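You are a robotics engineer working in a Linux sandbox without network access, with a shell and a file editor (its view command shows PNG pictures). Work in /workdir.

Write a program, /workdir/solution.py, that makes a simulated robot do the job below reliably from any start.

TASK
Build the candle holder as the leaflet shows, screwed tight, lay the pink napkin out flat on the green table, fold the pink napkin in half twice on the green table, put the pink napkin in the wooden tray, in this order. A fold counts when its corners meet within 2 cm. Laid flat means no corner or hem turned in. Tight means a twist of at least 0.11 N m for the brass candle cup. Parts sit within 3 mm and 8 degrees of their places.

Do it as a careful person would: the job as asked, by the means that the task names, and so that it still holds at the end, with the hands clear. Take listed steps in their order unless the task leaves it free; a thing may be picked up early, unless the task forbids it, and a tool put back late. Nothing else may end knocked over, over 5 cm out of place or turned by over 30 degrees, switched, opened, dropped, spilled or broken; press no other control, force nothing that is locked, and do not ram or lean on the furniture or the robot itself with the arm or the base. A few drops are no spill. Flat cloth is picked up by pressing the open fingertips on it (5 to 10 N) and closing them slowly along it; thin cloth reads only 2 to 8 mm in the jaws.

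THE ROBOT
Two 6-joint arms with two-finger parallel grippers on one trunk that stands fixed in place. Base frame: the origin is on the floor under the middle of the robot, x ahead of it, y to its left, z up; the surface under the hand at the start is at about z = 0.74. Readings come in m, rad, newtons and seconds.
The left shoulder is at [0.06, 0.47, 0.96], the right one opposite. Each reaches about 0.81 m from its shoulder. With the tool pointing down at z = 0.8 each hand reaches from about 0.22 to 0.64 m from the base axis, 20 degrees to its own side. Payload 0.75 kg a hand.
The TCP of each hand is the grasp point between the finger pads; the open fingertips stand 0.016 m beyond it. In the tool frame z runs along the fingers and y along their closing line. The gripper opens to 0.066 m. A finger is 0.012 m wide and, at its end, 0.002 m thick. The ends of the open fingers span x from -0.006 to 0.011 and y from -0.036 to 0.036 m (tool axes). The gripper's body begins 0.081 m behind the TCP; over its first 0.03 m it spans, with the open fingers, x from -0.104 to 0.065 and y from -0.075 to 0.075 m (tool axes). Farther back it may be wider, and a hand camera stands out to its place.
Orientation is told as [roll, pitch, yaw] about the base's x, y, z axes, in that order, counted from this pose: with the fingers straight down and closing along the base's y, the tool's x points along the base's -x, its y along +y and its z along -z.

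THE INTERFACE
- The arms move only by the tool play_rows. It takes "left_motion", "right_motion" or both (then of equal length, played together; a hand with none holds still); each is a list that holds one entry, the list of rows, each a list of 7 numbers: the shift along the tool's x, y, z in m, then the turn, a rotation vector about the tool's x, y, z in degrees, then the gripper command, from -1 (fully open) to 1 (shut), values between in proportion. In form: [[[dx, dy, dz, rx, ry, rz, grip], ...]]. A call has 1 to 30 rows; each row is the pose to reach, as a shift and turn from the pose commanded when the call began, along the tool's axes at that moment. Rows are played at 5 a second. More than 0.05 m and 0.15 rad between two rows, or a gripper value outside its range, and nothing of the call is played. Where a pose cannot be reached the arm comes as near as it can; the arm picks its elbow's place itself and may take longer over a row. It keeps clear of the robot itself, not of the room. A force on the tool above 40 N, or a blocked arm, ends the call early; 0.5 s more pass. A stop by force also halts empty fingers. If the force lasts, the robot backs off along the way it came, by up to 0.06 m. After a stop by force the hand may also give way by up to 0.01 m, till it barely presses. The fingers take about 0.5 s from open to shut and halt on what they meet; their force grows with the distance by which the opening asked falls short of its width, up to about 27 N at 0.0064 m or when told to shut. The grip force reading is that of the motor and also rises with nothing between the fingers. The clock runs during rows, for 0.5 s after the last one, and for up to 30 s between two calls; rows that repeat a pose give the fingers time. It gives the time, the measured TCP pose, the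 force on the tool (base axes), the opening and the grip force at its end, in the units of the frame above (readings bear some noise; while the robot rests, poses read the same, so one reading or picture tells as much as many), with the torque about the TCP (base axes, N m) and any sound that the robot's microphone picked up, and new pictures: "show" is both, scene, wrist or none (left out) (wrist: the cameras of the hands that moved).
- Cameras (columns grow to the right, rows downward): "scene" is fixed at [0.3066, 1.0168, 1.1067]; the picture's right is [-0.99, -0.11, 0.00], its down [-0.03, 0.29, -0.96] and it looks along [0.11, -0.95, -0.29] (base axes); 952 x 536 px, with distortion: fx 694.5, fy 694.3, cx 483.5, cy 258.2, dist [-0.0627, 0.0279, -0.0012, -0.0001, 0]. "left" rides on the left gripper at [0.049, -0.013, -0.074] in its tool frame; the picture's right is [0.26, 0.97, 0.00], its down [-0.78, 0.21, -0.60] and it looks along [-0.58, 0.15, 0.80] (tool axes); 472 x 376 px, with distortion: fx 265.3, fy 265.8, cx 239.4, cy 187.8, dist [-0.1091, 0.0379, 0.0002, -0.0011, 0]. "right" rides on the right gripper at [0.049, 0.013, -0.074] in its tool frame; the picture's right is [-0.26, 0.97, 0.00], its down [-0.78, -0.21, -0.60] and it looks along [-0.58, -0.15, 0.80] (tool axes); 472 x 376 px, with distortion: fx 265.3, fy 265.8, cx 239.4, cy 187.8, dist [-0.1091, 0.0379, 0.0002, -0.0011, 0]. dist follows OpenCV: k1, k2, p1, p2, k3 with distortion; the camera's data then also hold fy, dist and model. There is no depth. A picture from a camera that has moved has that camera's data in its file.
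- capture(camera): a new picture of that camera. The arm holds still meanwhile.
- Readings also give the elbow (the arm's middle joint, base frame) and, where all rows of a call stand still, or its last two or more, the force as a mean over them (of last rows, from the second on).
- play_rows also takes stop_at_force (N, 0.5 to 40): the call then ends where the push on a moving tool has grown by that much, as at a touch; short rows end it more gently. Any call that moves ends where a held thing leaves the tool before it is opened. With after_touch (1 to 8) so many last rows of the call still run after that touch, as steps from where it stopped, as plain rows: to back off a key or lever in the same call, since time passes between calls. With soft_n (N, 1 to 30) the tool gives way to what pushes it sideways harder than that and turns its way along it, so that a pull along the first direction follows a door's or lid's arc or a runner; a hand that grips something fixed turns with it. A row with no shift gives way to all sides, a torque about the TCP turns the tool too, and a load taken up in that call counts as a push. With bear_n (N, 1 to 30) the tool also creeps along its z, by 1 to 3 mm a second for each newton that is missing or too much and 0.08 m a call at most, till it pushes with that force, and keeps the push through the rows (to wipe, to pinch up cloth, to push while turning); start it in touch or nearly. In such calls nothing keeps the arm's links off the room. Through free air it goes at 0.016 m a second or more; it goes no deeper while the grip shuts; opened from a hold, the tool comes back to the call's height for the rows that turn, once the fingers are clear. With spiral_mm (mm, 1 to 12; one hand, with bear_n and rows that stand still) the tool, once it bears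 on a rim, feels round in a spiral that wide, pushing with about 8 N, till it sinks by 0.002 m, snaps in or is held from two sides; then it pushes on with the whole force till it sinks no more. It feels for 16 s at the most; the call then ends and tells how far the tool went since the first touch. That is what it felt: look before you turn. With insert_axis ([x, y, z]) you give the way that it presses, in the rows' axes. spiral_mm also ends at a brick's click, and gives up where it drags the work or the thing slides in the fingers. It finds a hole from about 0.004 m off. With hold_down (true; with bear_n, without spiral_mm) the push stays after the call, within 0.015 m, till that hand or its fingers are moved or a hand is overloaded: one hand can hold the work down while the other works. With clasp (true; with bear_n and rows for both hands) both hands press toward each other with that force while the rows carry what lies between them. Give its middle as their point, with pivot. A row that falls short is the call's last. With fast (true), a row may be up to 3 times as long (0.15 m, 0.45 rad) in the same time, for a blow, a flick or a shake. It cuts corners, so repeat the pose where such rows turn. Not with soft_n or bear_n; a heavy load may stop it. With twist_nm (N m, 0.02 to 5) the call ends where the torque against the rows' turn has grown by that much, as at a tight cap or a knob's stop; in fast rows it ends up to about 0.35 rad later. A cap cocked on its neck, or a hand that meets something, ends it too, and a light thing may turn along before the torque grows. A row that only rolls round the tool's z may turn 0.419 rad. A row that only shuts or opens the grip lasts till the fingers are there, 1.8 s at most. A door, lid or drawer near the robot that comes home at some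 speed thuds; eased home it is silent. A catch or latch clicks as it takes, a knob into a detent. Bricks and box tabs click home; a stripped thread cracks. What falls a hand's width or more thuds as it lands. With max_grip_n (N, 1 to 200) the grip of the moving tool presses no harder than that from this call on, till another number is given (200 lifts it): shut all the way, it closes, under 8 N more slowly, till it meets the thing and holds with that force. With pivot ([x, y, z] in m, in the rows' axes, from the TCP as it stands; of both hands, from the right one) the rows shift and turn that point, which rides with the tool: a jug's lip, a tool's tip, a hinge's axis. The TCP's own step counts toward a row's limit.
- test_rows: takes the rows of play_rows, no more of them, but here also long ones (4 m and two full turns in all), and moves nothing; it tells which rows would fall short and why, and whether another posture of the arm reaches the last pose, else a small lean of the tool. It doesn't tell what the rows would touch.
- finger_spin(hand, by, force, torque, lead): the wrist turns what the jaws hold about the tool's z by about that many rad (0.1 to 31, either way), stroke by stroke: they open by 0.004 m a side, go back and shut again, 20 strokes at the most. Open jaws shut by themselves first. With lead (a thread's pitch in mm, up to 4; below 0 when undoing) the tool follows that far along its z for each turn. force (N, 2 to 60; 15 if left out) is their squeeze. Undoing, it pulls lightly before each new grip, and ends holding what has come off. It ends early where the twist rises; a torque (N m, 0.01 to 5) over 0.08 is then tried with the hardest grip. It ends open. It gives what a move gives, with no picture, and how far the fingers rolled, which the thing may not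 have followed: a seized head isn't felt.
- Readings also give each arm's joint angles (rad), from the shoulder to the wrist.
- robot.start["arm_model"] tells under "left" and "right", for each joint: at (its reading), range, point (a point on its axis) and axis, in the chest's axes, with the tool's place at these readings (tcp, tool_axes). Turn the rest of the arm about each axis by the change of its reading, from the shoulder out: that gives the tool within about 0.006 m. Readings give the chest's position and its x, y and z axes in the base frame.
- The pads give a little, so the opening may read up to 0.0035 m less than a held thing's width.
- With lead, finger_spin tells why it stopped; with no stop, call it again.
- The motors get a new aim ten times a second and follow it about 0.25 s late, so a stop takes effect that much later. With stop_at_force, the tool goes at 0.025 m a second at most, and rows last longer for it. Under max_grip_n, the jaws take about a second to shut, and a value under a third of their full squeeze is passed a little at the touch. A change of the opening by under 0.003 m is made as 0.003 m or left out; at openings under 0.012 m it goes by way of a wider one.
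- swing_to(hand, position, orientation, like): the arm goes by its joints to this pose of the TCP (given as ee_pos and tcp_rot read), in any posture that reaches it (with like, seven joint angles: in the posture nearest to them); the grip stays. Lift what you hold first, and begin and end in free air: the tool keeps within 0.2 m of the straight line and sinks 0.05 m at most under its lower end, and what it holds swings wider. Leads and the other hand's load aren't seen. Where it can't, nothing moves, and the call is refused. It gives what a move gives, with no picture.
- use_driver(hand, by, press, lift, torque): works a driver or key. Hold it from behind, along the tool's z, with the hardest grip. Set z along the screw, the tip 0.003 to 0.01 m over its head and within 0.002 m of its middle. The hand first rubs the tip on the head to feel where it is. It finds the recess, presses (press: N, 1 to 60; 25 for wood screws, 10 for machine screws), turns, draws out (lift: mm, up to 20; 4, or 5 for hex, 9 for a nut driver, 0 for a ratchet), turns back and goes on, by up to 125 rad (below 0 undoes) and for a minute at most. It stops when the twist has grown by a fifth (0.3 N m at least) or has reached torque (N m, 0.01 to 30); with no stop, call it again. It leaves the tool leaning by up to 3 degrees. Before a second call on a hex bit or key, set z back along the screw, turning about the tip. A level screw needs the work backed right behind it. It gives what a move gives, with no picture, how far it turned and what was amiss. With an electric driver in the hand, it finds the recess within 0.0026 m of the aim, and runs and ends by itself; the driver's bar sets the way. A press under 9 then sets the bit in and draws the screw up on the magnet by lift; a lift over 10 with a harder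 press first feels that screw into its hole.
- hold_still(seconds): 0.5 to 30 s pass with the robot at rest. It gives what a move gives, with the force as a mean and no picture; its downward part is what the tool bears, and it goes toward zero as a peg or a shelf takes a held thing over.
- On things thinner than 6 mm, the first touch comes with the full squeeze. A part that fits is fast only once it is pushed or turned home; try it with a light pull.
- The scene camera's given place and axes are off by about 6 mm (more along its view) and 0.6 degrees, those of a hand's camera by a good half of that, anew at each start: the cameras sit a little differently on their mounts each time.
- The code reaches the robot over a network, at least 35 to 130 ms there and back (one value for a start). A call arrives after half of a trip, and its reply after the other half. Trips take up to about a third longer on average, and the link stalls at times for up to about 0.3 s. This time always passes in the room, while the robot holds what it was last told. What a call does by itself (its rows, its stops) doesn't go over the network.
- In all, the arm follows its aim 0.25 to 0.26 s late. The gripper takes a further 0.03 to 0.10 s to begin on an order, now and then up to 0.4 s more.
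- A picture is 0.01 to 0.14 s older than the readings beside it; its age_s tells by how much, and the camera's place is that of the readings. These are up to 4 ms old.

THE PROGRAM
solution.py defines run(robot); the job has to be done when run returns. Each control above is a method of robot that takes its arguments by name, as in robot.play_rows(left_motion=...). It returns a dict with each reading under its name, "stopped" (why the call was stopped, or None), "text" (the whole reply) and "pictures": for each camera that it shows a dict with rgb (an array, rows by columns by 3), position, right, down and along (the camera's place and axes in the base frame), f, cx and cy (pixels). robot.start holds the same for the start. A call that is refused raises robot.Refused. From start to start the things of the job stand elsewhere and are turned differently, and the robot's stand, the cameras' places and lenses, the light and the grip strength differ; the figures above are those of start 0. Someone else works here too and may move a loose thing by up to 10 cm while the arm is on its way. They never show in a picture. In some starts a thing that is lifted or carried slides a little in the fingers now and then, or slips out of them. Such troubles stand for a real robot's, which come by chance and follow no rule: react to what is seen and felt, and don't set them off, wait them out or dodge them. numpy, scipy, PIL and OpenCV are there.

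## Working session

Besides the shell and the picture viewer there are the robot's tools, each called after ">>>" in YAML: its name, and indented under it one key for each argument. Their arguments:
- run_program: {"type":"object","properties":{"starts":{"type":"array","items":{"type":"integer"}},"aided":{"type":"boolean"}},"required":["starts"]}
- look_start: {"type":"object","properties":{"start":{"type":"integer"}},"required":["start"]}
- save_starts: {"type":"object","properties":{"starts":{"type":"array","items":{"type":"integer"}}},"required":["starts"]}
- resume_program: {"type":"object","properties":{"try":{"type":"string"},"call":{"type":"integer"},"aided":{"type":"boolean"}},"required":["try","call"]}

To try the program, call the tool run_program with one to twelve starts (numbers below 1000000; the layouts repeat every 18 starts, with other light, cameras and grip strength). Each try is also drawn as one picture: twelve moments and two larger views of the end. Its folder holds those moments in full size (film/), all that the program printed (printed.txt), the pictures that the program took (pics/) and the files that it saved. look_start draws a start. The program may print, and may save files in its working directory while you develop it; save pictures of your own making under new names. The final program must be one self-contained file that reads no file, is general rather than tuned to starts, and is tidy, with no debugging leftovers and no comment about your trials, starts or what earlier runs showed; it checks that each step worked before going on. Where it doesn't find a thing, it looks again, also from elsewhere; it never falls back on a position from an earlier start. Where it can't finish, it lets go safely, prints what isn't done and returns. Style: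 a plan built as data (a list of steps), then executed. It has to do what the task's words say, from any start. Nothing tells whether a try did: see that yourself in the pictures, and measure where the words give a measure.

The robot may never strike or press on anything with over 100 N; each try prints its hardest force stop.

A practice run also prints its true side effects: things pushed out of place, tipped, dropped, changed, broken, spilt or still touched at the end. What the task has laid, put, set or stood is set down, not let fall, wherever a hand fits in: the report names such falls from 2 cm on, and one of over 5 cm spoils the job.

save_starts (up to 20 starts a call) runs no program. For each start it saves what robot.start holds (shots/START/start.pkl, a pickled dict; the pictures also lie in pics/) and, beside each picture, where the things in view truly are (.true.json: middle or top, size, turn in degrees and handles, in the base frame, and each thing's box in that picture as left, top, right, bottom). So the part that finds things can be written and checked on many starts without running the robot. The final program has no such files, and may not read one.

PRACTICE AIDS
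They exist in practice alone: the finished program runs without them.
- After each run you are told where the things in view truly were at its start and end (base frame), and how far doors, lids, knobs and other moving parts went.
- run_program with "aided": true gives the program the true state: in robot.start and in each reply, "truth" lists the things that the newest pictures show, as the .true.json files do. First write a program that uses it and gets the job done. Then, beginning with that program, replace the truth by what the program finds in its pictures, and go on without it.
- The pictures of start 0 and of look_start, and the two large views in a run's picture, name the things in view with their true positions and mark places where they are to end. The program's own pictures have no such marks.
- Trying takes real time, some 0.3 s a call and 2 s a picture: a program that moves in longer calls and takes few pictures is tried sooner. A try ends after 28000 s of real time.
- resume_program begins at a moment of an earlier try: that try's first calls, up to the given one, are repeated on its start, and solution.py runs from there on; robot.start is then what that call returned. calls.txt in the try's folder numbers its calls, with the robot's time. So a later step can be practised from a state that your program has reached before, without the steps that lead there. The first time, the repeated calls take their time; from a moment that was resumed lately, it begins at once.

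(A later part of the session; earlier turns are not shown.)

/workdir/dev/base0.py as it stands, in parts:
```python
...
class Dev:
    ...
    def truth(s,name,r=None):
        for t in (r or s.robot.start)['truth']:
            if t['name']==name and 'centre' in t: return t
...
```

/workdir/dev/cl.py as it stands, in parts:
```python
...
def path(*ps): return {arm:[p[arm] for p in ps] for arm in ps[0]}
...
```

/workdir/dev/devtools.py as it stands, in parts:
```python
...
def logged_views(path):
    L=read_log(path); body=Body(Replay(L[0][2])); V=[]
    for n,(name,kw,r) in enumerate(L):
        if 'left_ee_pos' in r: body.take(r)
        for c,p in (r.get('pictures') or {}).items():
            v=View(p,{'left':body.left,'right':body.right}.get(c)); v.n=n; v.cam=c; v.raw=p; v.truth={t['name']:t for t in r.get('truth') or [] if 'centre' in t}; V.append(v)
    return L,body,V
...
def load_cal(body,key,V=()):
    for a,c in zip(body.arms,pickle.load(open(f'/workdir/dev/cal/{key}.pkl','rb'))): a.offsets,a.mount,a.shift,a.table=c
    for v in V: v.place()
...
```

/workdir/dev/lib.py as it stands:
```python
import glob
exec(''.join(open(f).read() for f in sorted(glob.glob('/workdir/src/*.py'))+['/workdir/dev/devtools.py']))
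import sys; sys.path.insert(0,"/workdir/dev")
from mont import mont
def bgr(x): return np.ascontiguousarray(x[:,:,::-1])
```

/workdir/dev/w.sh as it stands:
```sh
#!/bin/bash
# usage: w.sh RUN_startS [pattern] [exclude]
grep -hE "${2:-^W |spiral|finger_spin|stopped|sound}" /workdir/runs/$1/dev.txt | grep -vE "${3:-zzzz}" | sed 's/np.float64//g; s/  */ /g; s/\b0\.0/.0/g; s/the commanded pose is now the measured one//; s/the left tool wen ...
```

```bash
cd /workdir; W=170 dev/w.sh 036_start17 "^W |stopped" "W sight|W touch|W grip"
```

```text
W near birch foot [0.327 0.289] 0.89 [-.001 .001 0. ] [ .007 -0. -.0005]
W put birch foot [0.3899 0.4294 0.7381] [-8.7 -1.1 6.5]
W stack birch foot [0.3924 0.4309] [ .001 -.001] 0.93 [ .0046 .0001 -.0005] [.0046 .0001]
W near leaf collar [0.482 0.33 ] 0.87 [-.001 -.001 0. ] [.005 .002 0. ]
W hand leaf collar [-.0024 .0004 0. ] 0.84
W hand leaf collar [ .0001 .0008 -0. ] 0.82
W check [ 0. -.001] 0.5
W above true off [-0. .001 -.0019] believed [ 0. -0. .0044]
W tried [-.0006 -.0001 -.0053] [1.4 0.4 3.3]
W seat leaf collar .0023 .0005 [-1.1 -0.2 17.8]
W stack leaf collar [0.3947 0.4303] [.0005 0. ] 0.84 [.0043 .0007 .024 ] [.0033 .0007]
W near berry ring [0.287 0.408] 0.79 [0. 0. 0.] [.007 .001 0. ]
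W hand berry ring [-.0023 .0006 0. ] 0.85
W hand berry ring [0. 0. 0.] 0.74
W check [-.02 -.004] 0.52
W above true off [ .0014 -.0003 .0021] believed [-.0004 .0003 .0034]
W tried [-.0005 -.0006 -.0035] [-3.7 0.8 11.7]
W seat berry ring -.0022 -.0017 [ 1. 0.5 10.1]
W stack berry ring [0.3952 0.4301] [ .0015 -.0005] 0.8 [.0048 .0009 .036 ] [.0048 .0009]
W near drip dish [0.228 0.149] 0.92 [.001 0. 0. ] [ .007 .001 -.0005]
W put drip dish [0.2929 0.1615 0.7392] [ 0.8 -1.8 7.1]
W near drip dish [0.2949 0.1605] 0.88 [-.001 .001 0. ] [ .0061 .0005 -.0005]
W hand drip dish [-.0002 .0003 -0. ] 0.92
W hand drip dish [-.0003 .0008 -0. ] 0.92
W check [.002 .001] 0.62
W above true off [-.0003 .0004 .0001] believed [-.0007 .0006 .0029]
W tried [-.0003 -.0001 -.0073] [1.6 1.4 3.1]
W seat drip dish -.0004 -.0021 [ 3.4 1. 13.5]
W stack drip dish [0.3948 0.4304] [.0005 .002 ] 0.9 [.0042 .0006 .0475] [.0052 .0006]
W near candle cup [0.468 0.109] 0.86 [-.002 .001 0. ] [.007 .001 0. ]
W hand candle cup [-.0003 .0008 -0. ] 0.89
W hand candle cup [.0001 .0012 0. ] 0.88
W check [.003 .001] 0.64
W above true off [-.0004 .0012 .0003] believed [ .0004 -.0002 .0022]
W tried [-.0001 .0002 -.006 ] [-0.1 -1. 8.8]
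W turn -2.58 .09 7.9 0.797984393368724 [0.397 0.432 .052] [24.0, 47.0]
W turn .01 0.13 12.3 0.7968689397219638 [0.397 0.432 .052] [24.0, -102.0]
W turn -2.56 0.18 15.1 0.7963670436304929 [0.398 0.432 .052] [24.0, 110.0]
W turn -.02 0.1 9.3 0.7945891178543921 [0.397 0.432 .051] [23.0, -37.0]
W turn -2.59 0.21 12.0 0.7939036052994636 [0.405 0.434 .051] [23.0, 176.0]
W turn .03 .09 9.0 0.7929635817788159 [0.395 0.428 .05 ] [28.0, 31.0]
W turn -2.56 .05 14.9 0.7921513017204315 [0.399 0.428 .05 ] [28.0, -118.0]
 [247] t=334.6 rt=791 play_rows {'twist_nm': .08} l:22 [0.3982, 0.4275, 0.8095] F[0.9, 1.1, 2.3] Tz-0.18 w0.0256 stopped in row 12 (left hand): the torque grew by the amo
W turn 1.24 -0.18 2.3 0.7921397324085262 [0.395 0.422 .05 ] [-97.0, 50.0]
W tight 0.24 15.0 [-97.0, 49.0]
W stack drip dish [0.3921 0.4246] [.0005 .002 ] 0.92 [.0039 .0014 .0475] [.0049 .0004]
W near candle [0.406 0.166] 0.71 [.001 .001 0. ] [ .003 .002 -.0005]
W hand candle [ .0004 .0021 -0. ] 0.65
W hand candle [.0011 .0019 0. ] 0.69
W check [0. 0.] 0.57
W above true off [-.0017 .0013 .0015] believed [ .0017 -.0003 .0035]
W tried [ .0002 -.0007 -.0057] [ 1.1 -0.4 3.2]
W seat candle .0006 -.0015 [-1.6 0.4 11. ]
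W stack leaf collar [0.3933 0.4242] [ .007 -.03 ] 0.27 [.0027 .0008 .024 ] [.0027 .0018]
W FAILED the leaf collar is not in its place
```

View /workdir/runs/036_start3/film.png

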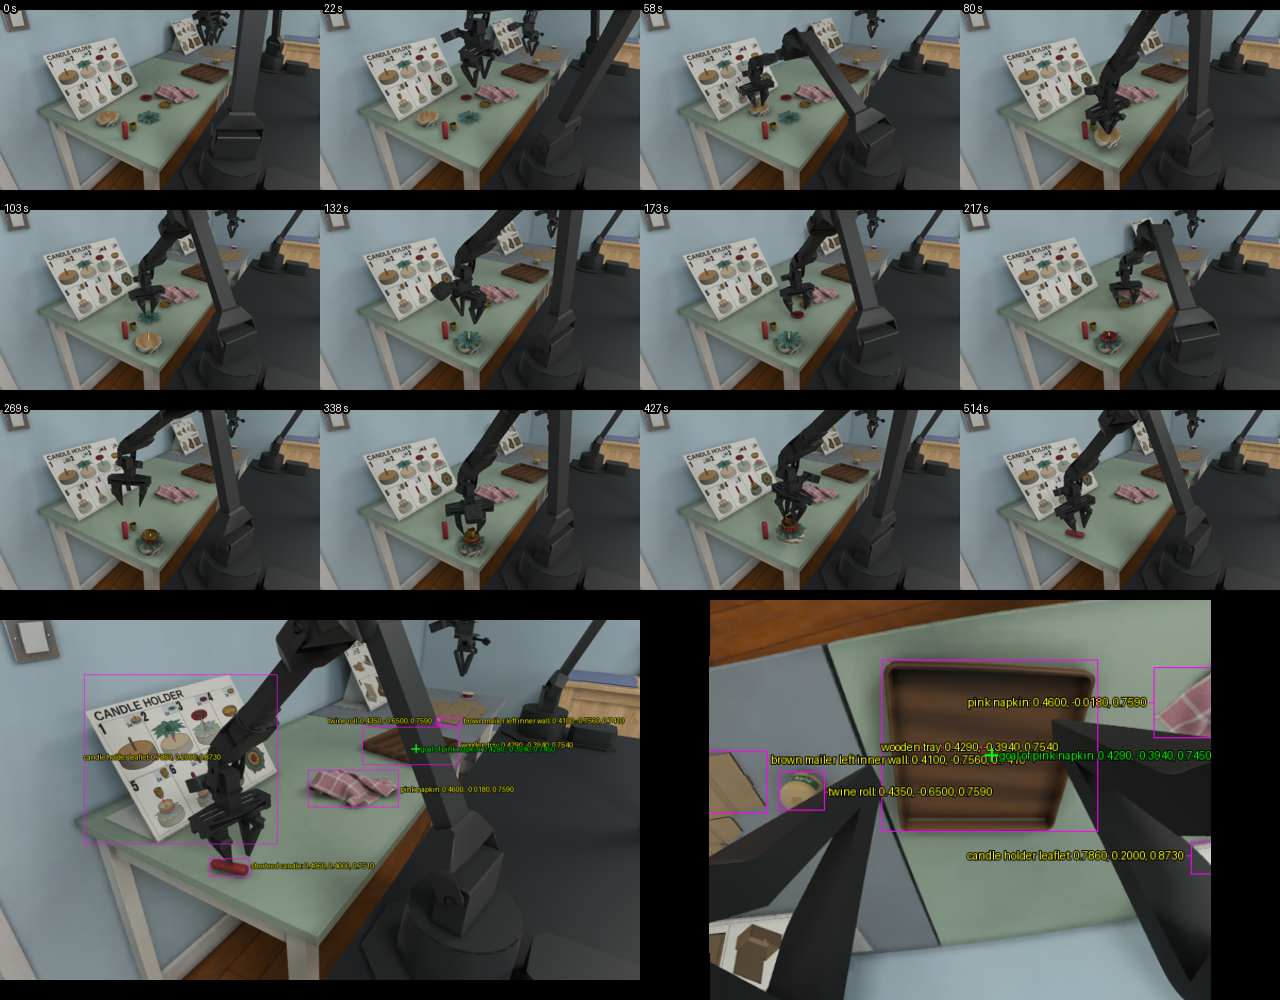

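```bash
cd /workdir && W=150 dev/w.sh 036_start3 "^W |stopped|sound" "W sight|W touch|W grip|W hand|W check" | cut -c1-150
```

```text
W near birch foot [0.605 0.254] 0.93 [.001 0. 0. ] [-.006 .001 -.0005]
 [45] t=63.5 rt=147 play_rows l:6 [0.5988, 0.2559, 0.8459] F[4.3, -1.8, 0.1] Tz0.04 w0.0 stopped in row 5 (left hand): the held thing left the tool; 
W AGAIN the birch foot has slipped out
W near birch foot [0.6011 0.2542] 0.93 [0. 0. 0.] [-.0051 .0018 -.0005]
W put birch foot [0.3581 0.3776 0.7396] [-10.5 3.8 17.7]
W stack birch foot [0.3576 0.3766] [0. 0.] 0.94 [-.0046 .0014 -.0005] [-.0046 .0014]
W near leaf collar [0.46 0.227] 0.88 [0. .001 0. ] [-.006 .001 0. ]
W above true off [ .0002 -.0008 -.0021] believed [-.0002 .0008 .0026]
W tried [-.0013 -.0004 -.0071] [1.9 0.8 3.5]
W seat leaf collar .0021 .0016 [-7.8 2.5 18.7]
W stack leaf collar [0.3546 0.3759] [0. 0.] 0.84 [-.0056 .0011 .024 ] [-.0046 .0021]
W near berry ring [0.571 .085] 0.87 [ 0. -.001 0. ] [-.004 .002 0. ]
W put berry ring [0.4348 0.1944 0.7427] [-8.1 3.6 12.6]
W near berry ring [0.4328 0.1944] 0.82 [0. .001 0. ] [-.0028 .0006 0. ]
W above true off [ .0009 -.0007 .0025] believed [ .0001 -.0003 .003 ]
W tried [ .0001 -.0002 -.0066] [ 1.8 -1.4 2.5]
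W seat berry ring -.0018 -.0002 [-7.3 2.8 5.8]
W stack berry ring [0.3538 0.3761] [-.001 -.0005] 0.81 [-.0048 .0019 .036 ] [-.0048 .0019]
W near drip dish [0.45 0.1 ] 0.91 [-.001 0. 0. ] [-.005 .002 -.0005]
 [186] t=224.8 rt=511 play_rows l:10 [0.3891, 0.2731, 0.791] F[-0.5, 0.9, -0.6] Tz-.05 w0.0 stopped in row 8 (left hand): the held thing left the tool
W AGAIN the drip dish has slipped out
W near drip dish [0.4018 0.2298] 0.91 [0. 0. 0.] [-.0058 .0012 -.0005]
W above true off [-.0001 -.0002 .0005] believed [.0001 .0002 .0045]
W tried [-.0025 .0013 -.0067] [ 1.7 -1.1 2.9]
W seat drip dish -.0009 -.0011 [-6.3 2.5 8.3]
W stack drip dish [0.3476 0.3787] [.0005 .0025] 0.9 [-.0046 .0013 .0475] [-.0046 .0013]
W near candle cup [0.463 0.331] 0.87 [0. .001 0. ] [-.006 .002 0. ]
W above true off [ .0005 -.0001 -.0002] believed [.0005 .0001 .0047]
W tried [ .0009 -.001 -.0052] [1. 0.5 9.7]
W turn -2.59 0.19 10.5 0.8025618204682532 [0.343 0.379 .052] [.0, 8.0]
W turn .01 0.2 14.2 0.8016650988115688 [0.345 0.38 .052] [.0, -139.0]
W turn -2.58 .06 0.9 0.8013231608227305 [0.337 0.383 .052] [-24.0, 73.0]
W turn -.01 0.14 15.4 0.7993843516005299 [0.339 0.386 .051] [-24.0, -74.0]
W turn -2.59 0.1 4.4 0.7986937101823761 [0.332 0.387 .051] [-27.0, 137.0]
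W turn -.01 0.2 14.9 0.7980916591510951 [0.335 0.389 .05 ] [-28.0, -11.0]
W turn -2.59 .06 9.5 0.7974920329326582 [0.335 0.389 .05 ] [-28.0, -158.0]
 [296] t=405.5 rt=872 play_rows {'twist_nm': .08} l:22 [0.3325, 0.3914, 0.8094] F[-1.4, .0, 0.7] Tz-0.15 w0.0254 stopped in row 14 (left hand): the to
W turn 1.0 -0.15 0.7 0.7932321898517589 [0.328 0.387 .05 ] [-33.0, 111.0]
W tight 0.14 16.7 [-33.0, 109.0]
W tight 0.17 14.9 [-33.0, 107.0]
W tight 0.14 19.9 [-33.0, 104.0]
W tight 0.18 17.9 [-33.0, 101.0]
W tight 0.22 15.4 [-33.0, 98.0]
W stack drip dish [0.3354 0.3883] [-.0035 .0155] 0.66 [-.0034 .0047 .0985] [-.0044 .0037]
W search candle [0.285 0.379] 0.5127062201499939
W search candle [0.474 0.4 ] 0.3682454228401184
W near candle [0.475 0.393] 0.75 [ 0. -.002 0. ] [ .021 .007 -.0265]
W AGAIN the candle is not in the fingers
W near candle [0.475 0.394] 0.73 [0. 0. 0.] [ .021 .006 -.0265]
W AGAIN the candle is not in the fingers
W near candle [0.475 0.394] 0.74 [0. 0. 0.] [ .021 .006 -.0265]
W AGAIN the candle is not in the fingers
W FAILED tries
```

```bash
cd /workdir && grep -nE "^\s+\[(29[4-9]|30[0-9]|31[0-9]|32[0-2])\]" runs/036_start3/dev.txt | grep -v capture | sed 's/  */ /g' | cut -c1-210; ls runs/036_start3/pics | tail -32 | tr '\n' ' '
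```

```text
369: [294] t=397.9 rt=847 play_rows l:3 [0.3325, 0.3919, 0.8097] F[3.1, 0.0, 6.8] Tz0.06 w0.0254 
370: [295] t=398.9 rt=851 play_rows l:2 [0.3325, 0.392, 0.8097] F[-1.7, 0.9, 9.8] Tz-0.01 w0.0254 
371: [296] t=405.5 rt=872 play_rows {'twist_nm': 0.08} l:22 [0.3325, 0.3914, 0.8094] F[-1.4, 0.0, 0.7] Tz-0.15 w0.0254 stopped in row 14 (left hand): the torque grew by the amount asked; the commanded pose is n
374: [298] t=406.7 rt=876 play_rows l:2 [0.3326, 0.3915, 0.8093] F[-0.3, 1.4, 17.2] Tz-0.12 w0.0257 
375: [299] t=407.5 rt=878 play_rows l:1 [0.3326, 0.3915, 0.8093] F[-1.6, 0.4, 16.7] Tz0.28 w0.0257 
378: [301] t=408.4 rt=882 play_rows l:1 [0.3328, 0.3913, 0.8093] F[1.7, -1.1, 14.9] Tz0.31 w0.0257 
381: [303] t=409.3 rt=886 play_rows l:1 [0.333, 0.3912, 0.8092] F[1.0, -0.7, 19.9] Tz0.28 w0.0257 
384: [305] t=410.3 rt=890 play_rows l:1 [0.3331, 0.3907, 0.8093] F[-1.5, 0.2, 17.9] Tz0.32 w0.0254 
387: [307] t=411.2 rt=894 play_rows l:1 [0.3332, 0.3906, 0.8092] F[3.7, -2.5, 15.4] Tz0.36 w0.0254 
390: [309] t=412.4 rt=897 play_rows l:2 [0.3336, 0.3907, 0.8091] F[0.1, 0.1, -2.8] Tz-0.03 w0.0254 
391: [310] t=418.4 rt=912 play_rows l:3 [0.335, 0.3895, 0.8101] F[-4.5, 0.4, -3.0] Tz0.04 w0.0387 
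392: [311] t=419.6 rt=916 play_rows l:3 [0.333, 0.3901, 0.839] F[-0.4, -0.1, -7.1] Tz-0.01 w0.0387 
393: [312] t=420.5 rt=919 play_rows l:1 [0.3339, 0.39, 0.8722] F[-0.6, 0.7, -7.8] Tz-0.07 w0.0387 
394: [313] t=422.3 rt=923 play_rows l:6 [0.333, 0.3924, 0.8732] F[8.8, -1.3, -3.9] Tz-0.09 w0.0391 
395: [314] t=423.1 rt=925 play_rows l:1 [0.3321, 0.3899, 0.8636] F[1.9, 0.9, 0.6] Tz-0.12 w0.0394 
397: [316] t=425.7 rt=934 play_rows l:8 [0.331, 0.3897, 0.8609] F[-2.6, 0.7, -1.0] Tz0.19 w0.0394 
400: [318] t=426.9 rt=937 play_rows l:1 [0.3324, 0.3894, 0.871] F[-0.4, 0.3, -7.2] Tz0.05 w0.0397 
401: [319] t=430.1 rt=948 play_rows l:13 [0.4501, 0.3898, 0.872] F[-9.5, 0.6, -1.9] Tz-0.16 w0.04 
402: [320] t=430.9 rt=950 play_rows l:1 [0.452, 0.3902, 0.8679] F[1.8, -1.2, 1.2] Tz-0.13 w0.04 
405: [322] t=433.2 rt=957 play_rows l:6 [0.2773, 0.3997, 0.9782] F[7.3, -0.1, 0.1] Tz-0.08 w0.04 
368_left.json 368_left.png 371_left.json 371_left.png 374_left.json 374_left.png 377_left.json 377_left.png 381_left.json 381_left.png 384_left.json 384_left.png 387_left.json 387_left.png 390_left.json 390_left.png 393_left.json 393_left.png 396_left.json 396_left.png 399_left.json 399_left.png 401_left.json 401_left.png 414_left.json 414_left.png 416_left.json 416_left.png 429_left.json 429_left.png 431_left.json 431_left.png 
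```

```bash
cd /workdir && for s in 0 10 16; do echo == $s; W=140 dev/w.sh 036_start$s "^W |stopped|sound" "W sight|W touch|W grip|W hand|W check" | sed 's/play_rows//' | tail -n +2 | cut -c1-140 | tail -$([ $s = 0 ] && echo 22 || echo 12); done
```

```text
== 0
 [169] t=204.6 rt=464  l:13 [0.4586, 0.3161, 0.8518] F[-1.8, 0.4, 0.4] Tz-.01 w0.0 stopped in row 13 (left hand): the held thing le
W AGAIN the candle cup has slipped out
W near candle cup [0.4692 0.326 ] 0.78 [-.001 -.001 0. ] [ .0048 .003 -.002 ]
W SLID
W above true off [-.0009 -.0006 -.0021] believed [-.0001 -.0004 .0036]
W tried [ .0014 -.0023 -.0004] [-0.7 -0.6 7.2]
 [198] t=248.1 rt=566  {'bear_n': 5, 'spiral_mm': 4} l:5 [0.4071, 0.2207, 0.8111] F[1.0, 0.4, 2.2] Tz0.01 w0.0285 stopped in row 5 
W spiral [-.0065 -.0022 -.0142] [-1.45 0.94 7.37]
 [200] t=252.1 rt=574  {'twist_nm': .08} l:22 [0.4107, 0.2284, 0.8106] F[1.8, -1.5, 3.3] Tz-0.17 w0.0285 stopped in row 7 (left han
W turn -0.56 -0.17 3.3 0.7917376383294656 [0.414 0.225 .047] [42.0, -58.0]
 [203] t=254.9 rt=580  {'twist_nm': .08} l:18 [0.4148, 0.2323, 0.8107] F[0.3, 0.2, 2.9] Tz-0.19 w0.0285 stopped in row 4 (left hand
W turn -0.85 -0.19 2.9 0.791836297351288 [0.417 0.228 .047] [41.0, -75.0]
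 [206] t=257.7 rt=584  {'twist_nm': .08} l:15 [0.4178, 0.2339, 0.8109] F[2.2, -1.5, 3.9] Tz-0.14 w0.0285 stopped in row 4 (left han
W turn -1.14 -0.14 3.9 0.792031508991321 [0.418 0.23 .047] [39.0, -91.0]
 [209] t=261.0 rt=590  {'twist_nm': .08} l:13 [0.4198, 0.2347, 0.8108] F[1.4, -2.1, 2.7] Tz-0.2 w0.0285 stopped in row 5 (left hand
W turn -1.54 -0.2 2.7 0.7919314372967724 [0.419 0.231 .048] [33.0, -114.0]
 [212] t=264.0 rt=596  {'twist_nm': .08} l:9 [0.4218, 0.2342, 0.8112] F[2.3, -1.7, 2.8] Tz-0.16 w0.0285 stopped in row 4 (left hand
W turn -1.9 -0.16 2.8 0.7923272840657767 [0.419 0.231 .048] [28.0, -134.0]
 [215] t=266.8 rt=602  {'twist_nm': .08} l:6 [0.4221, 0.2328, 0.8112] F[2.3, -1.9, 3.5] Tz-0.19 w0.0285 stopped in row 4 (left hand
W turn -2.22 -0.19 3.5 0.7923242093932061 [0.418 0.231 .048] [22.0, -152.0]
W AGAIN the candle cup has left the stud
W FAILED the candle cup has slipped out
== 10
W tried [-.0016 .0002 -.0078] [-3.6 1.5 2.4]
W seat berry ring -.0021 -.002 [ 6.4 -2.4 8.2]
W stack berry ring [0.5475 0.3024] [0. .001] 0.81 [.0005 .0006 .036 ] [.0015 .0006]
W near drip dish [0.528 0.148] 0.91 [ .001 -.001 0. ] [-.001 .002 -.0005]
W above true off [-.0027 0. .0003] believed [-.0013 -0. .0027]
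W tried [-.0003 .0007 .0002] [-9.2 2.7 4.4]
W spiral [ .0036 -.0009 -.0113] [-0.53 0.33 7.39]
W seat drip dish -.0001 -.0021 [ 3.8 -0.8 10.6]
W stack drip dish [0.5501 0.3011] [0. .003] 0.91 [-.0001 .0009 .0475] [-.0011 .0019]
W near candle cup [0.699 0.29 ] 0.84 [-.005 0. 0. ] [-.001 .001 0. ]
W put candle cup [0.4716 0.3994 0.7426] [-11.7 3.1 15.8]
W FAILED a part is out of reach
== 16
W above true off [-.0031 .0001 -.0033] believed [ .0001 -.0001 .0048]
W tried [-.0027 .0009 -.0068] [0.8 0.5 3.5]
W seat leaf collar .0026 -.0002 [-12.5 4.2 28.9]
W stack leaf collar [0.3253 0.3896] [0. .002] 0.84 [ .0107 -.0026 .024 ] [ .0107 -.0026]
W near berry ring [0.594 0.286] 0.78 [-.001 .001 0. ] [ .012 -.006 0. ]
W above true off [ .0004 -.001 .0013] believed [-.0004 -0. .0032]
W tried [-.0024 .0005 -.0074] [ 2.6 -0.5 3.2]
W seat berry ring -.0014 -.0015 [-5.3 2.5 8.5]
W stack berry ring [0.319 0.3918] [0. .0005] 0.81 [ .011 -.0028 .036 ] [ .012 -.0028]
W near drip dish [0.645 0.13 ] 0.86 [.002 0. 0. ] [ .011 -.005 -.0005]
W put drip dish [0.4929 0.2174 0.7419] [-9.1 5.4 13.2]
W FAILED a part is out of reach
```

```bash
cd /workdir && cat dev/mont.py; grep -nE "W (sight|near|search)" runs/036_start0/dev.txt | tail -3; grep -E "capture" runs/036_start0/dev.txt | tail -16 | tr -d '\n'; cat > dev/g1.py <<'E'
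import sys; sys.path.insert(0,'/workdir/dev')
from lib import *
ims=[]
for run,ns in (('036_start0',range(170,190)),('036_start3',range(355,375))):
    L,body,V=logged_views('runs/'+run); load_cal(body,run.split('start')[1],V)
    vs=[v for v in V if v.n in ns and v.arm][:3]
    print([v.n for v in vs], vs[-1].truth.get('brass candle cup'), vs[-1].truth.get('short red candle'))
    ims+=[bgr(v.rgb) for v in vs]
cv2.imwrite('v/a.png',np.vstack([np.hstack(ims[:3]),np.hstack(ims[3:6])]))
E
python3 dev/g1.py
```

```text
import sys, cv2, numpy as np, os
def mont(ims, cols, scale=1.0, labels=None):
    out=[]
    for i,im in enumerate(ims):
        im=cv2.resize(im,None,fx=scale,fy=scale,interpolation=cv2.INTER_CUBIC if scale>1 else cv2.INTER_AREA) if scale!=1 else im.copy()
        if labels: cv2.putText(im,str(labels[i]),(4,16),cv2.FONT_HERSHEY_SIMPLEX,0.5,(0,255,255),1,cv2.LINE_AA)
        out.append(im)
    h=max(i.shape[0] for i in out); w=max(i.shape[1] for i in out)
    rows=(len(out)+cols-1)//cols
    W=np.zeros((rows*h,cols*w,3),np.uint8)
    for i,im in enumerate(out):
        W[(i//cols)*h:(i//cols)*h+im.shape[0],(i%cols)*w:(i%cols)*w+im.shape[1]]=im
    return W
if __name__=='__main__':
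    out,cols,scale=sys.argv[1],int(sys.argv[2]),float(sys.argv[3]); fs=sys.argv[4:]
    cv2.imwrite(out,mont([cv2.imread(f) for f in fs],cols,scale,[os.path.basename(f)[:-4] for f in fs]))
219:W sight candle cup [0.4702 0.326 ] 0.69 [ 0.0038  0.003  -0.002 ]
223:W sight candle cup [0.4702 0.327 ] 0.85 [ 0.0038  0.002  -0.002 ]
226:W near candle cup [0.4692 0.326 ] 0.78 [-0.001 -0.001  0.   ] [ 0.0048  0.003  -0.002 ]
  [158] capture left  [160] capture left  [167] capture left  [173] capture left  [176] capture left  [178] capture left  [185] capture left  [188] capture left  [190] capture left  [196] capture left  [201] capture left  [204] capture left  [207] capture left  [210] capture left  [213] capture left  [216] capture left[173, 176, 178] {'name': 'brass candle cup', 'centre': [0.474, 0.329, 0.753], 'size': [0.028, 0.028, 0.03], 'yaw': -42.0, 'tilt': 91, 'foot_top_z': [0.735, 0.772]} {'name': 'short red candle', 'centre': [0.521, 0.132, 0.777], 'size': [0.021, 0.021, 0.075], 'yaw': -77.0, 'tilt': 0, 'foot_top_z': [0.74, 0.815]}
[357, 359, 371] {'name': 'brass candle cup', 'centre': [0.833, -0.104, 0.019], 'size': [0.028, 0.028, 0.03], 'yaw': -53.0, 'tilt': 125, 'foot_top_z': [-0.004, 0.043]} {'name': 'short red candle', 'centre': [0.496, 0.4, 0.751], 'size': [0.021, 0.021, 0.075], 'yaw': -76.0, 'tilt': 90, 'foot_top_z': [0.739, 0.763]}
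```

View /workdir/v/a.png

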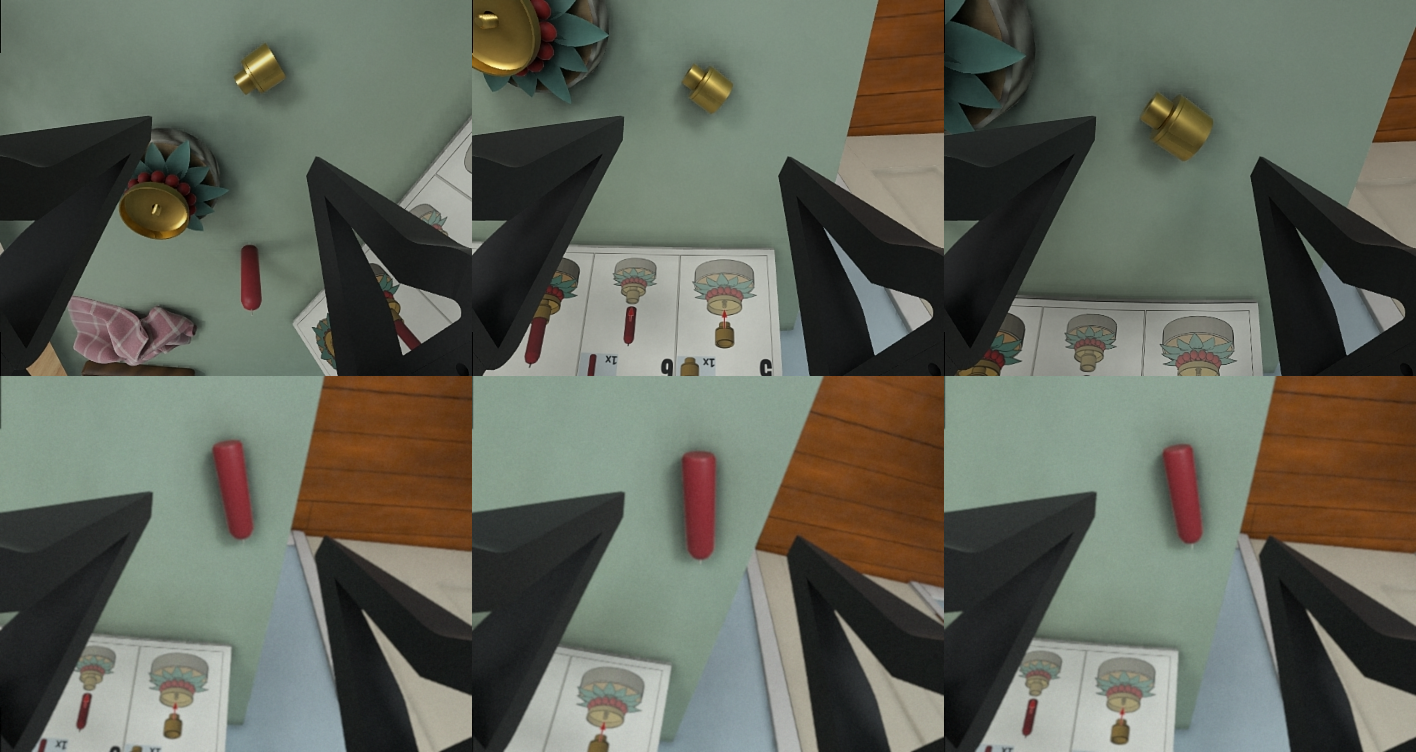

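```bash
cd /workdir && python3 - <<'E'
import cv2,numpy as np
a=cv2.imread('v/a.png')
c1=cv2.resize(a[80:170,1130:1230],None,fx=5,fy=5,interpolation=cv2.INTER_CUBIC)
c2=cv2.resize(cv2.rotate(a[440:580,660:750],cv2.ROTATE_90_CLOCKWISE),None,fx=5,fy=5,interpolation=cv2.INTER_CUBIC)
cv2.imwrite('v/b.png',np.hstack([c1,c2]))
E
```

```text
(no output)
```

View /workdir/v/b.png

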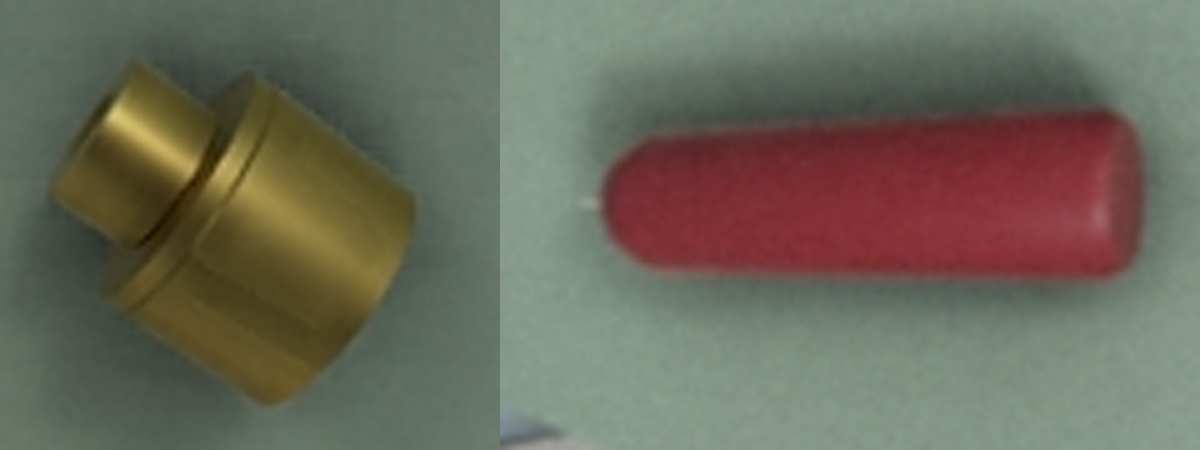

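```bash
cd /workdir && for s in 0 3 10 16 17; do echo "== $s"; W=100 dev/w.sh 036_start$s "W check" | sed 's/W check//' | tr '\n' ' '; echo; W=100 dev/w.sh 036_start$s "W hand" | sed 's/W hand [a-z]* \?//; s/ -\?0\. \]/]/' | tr '\n' ' '; echo;  W=100 dev/w.sh 036_start$s "W touch" | sed 's/W touch [a-z]* \?//; s/\] \[.*//' | tr '\n' ' '; echo; done
```

```text
== 0
 [.001 0. ] 0.71  [-.003 .003] 0.72  [ .003 -.001] 0.64  [ .004 -.002] 0.69 
collar [ .0008 .0005] 0.84 collar [-.0007 .0005] 0.83 ring [-.0048 .0002] 0.87 ring [0. 0. 0.] 0.77 dish [-.0008 .0002] 0.93 dish [-.0001 .0006] 0.93 cup [-.0016 .0005] 0.9 cup [-.0011 .0063] 0.63 cup [-.005 .0075] 0.74 
foot [-.0009 .001 -.0021 collar [ .0005 -.0003 .0005 ring [-.0031 .0015 -.0033 dish [-.0006 -.0002 -.0036 cup [ .0001 .0006 -.0028 cup [-.0004 .0001 -.0027 
== 3
 [0. 0.] 0.76  [-.004 0. ] 0.74  [.001 0. ] 0.64  [.002 0. ] 0.66 
collar [ .0014 .0001] 0.84 collar [.0001 .0004] 0.82 ring [-.0013 .0002] 0.86 ring [0. 0. 0.] 0.73 dish [-0. .0006] 0.93 dish [ .0009 -.0001] 0.92 dish [ .0005 .0003] 0.92 cup [.0004 .0001] 0.89 cup [ .0001 .0004] 0.87 
foot [.0005 .0007 .0008 foot [-.0005 .0001 .001  collar [-.001 -.0003 .0026 ring [-.0002 .0011 .0028 ring [-.0019 .0005 -0.  dish [-.0016 -.0017 -.0001 dish [ .0011 .0007 -.0002 cup [-.0022 .0018 .0001 [-.0019 .0013 -.0002 [-.0023 .0003 -.0001 [ .0007 .0002 -0.  
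== 10
 [ .001 -.001] 0.66  [-.012 .002] 0.58  [.004 .001] 0.65 
collar [-.0029 -.0001] 0.84 collar [.0005 .0003] 0.83 ring [-.0024 -.0006] 0.83 ring [ .0004 -.0001] 0.74 dish [-.0007 .0005] 0.93 dish [.0001 .0004] 0.93 
foot [ .0003 .0002 -.0016 collar [-.0015 .0001 .0012 ring [-.0002 .0005 -.0007 dish [-.0003 .0008 -.0012 cup [ .0007 -.0002 .0021 
== 16
 [ .001 -.001] 0.7  [-.004 .001] 0.7 
collar [-.0025 -.0004] 0.84 collar [0. 0. 0.] 0.83 ring [-.0029 -.0002] 0.85 ring [ .0004 -.0001] 0.79 
foot [-.0001 .0008 -.002  foot [-.0014 .0007 -.0019 collar [-.0008 -.0004 .0013 ring [-.0009 -.0005 -.0028 dish [ .0016 -.0002 .0016 
== 17
 [ 0. -.001] 0.5  [-.02 -.004] 0.52  [.002 .001] 0.62  [.003 .001] 0.64  [0. 0.] 0.57 
collar [-.0024 .0004] 0.84 collar [ .0001 .0008] 0.82 ring [-.0023 .0006] 0.85 ring [0. 0. 0.] 0.74 dish [-.0002 .0003] 0.92 dish [-.0003 .0008] 0.92 cup [-.0003 .0008] 0.89 cup [.0001 .0012] 0.88 [ .0004 .0021] 0.65 [.0011 .0019] 0.69 
foot [-.0012 .0007 -.001  collar [ .0012 -.0015 .0007 ring [-.002 .0002 -.0009 dish [-.0019 .0008 -.0006 dish [-.0006 .0004 -.0014 cup [-.0018 -.0007 -.0017 [ .0001 .0009 -.0017 
```

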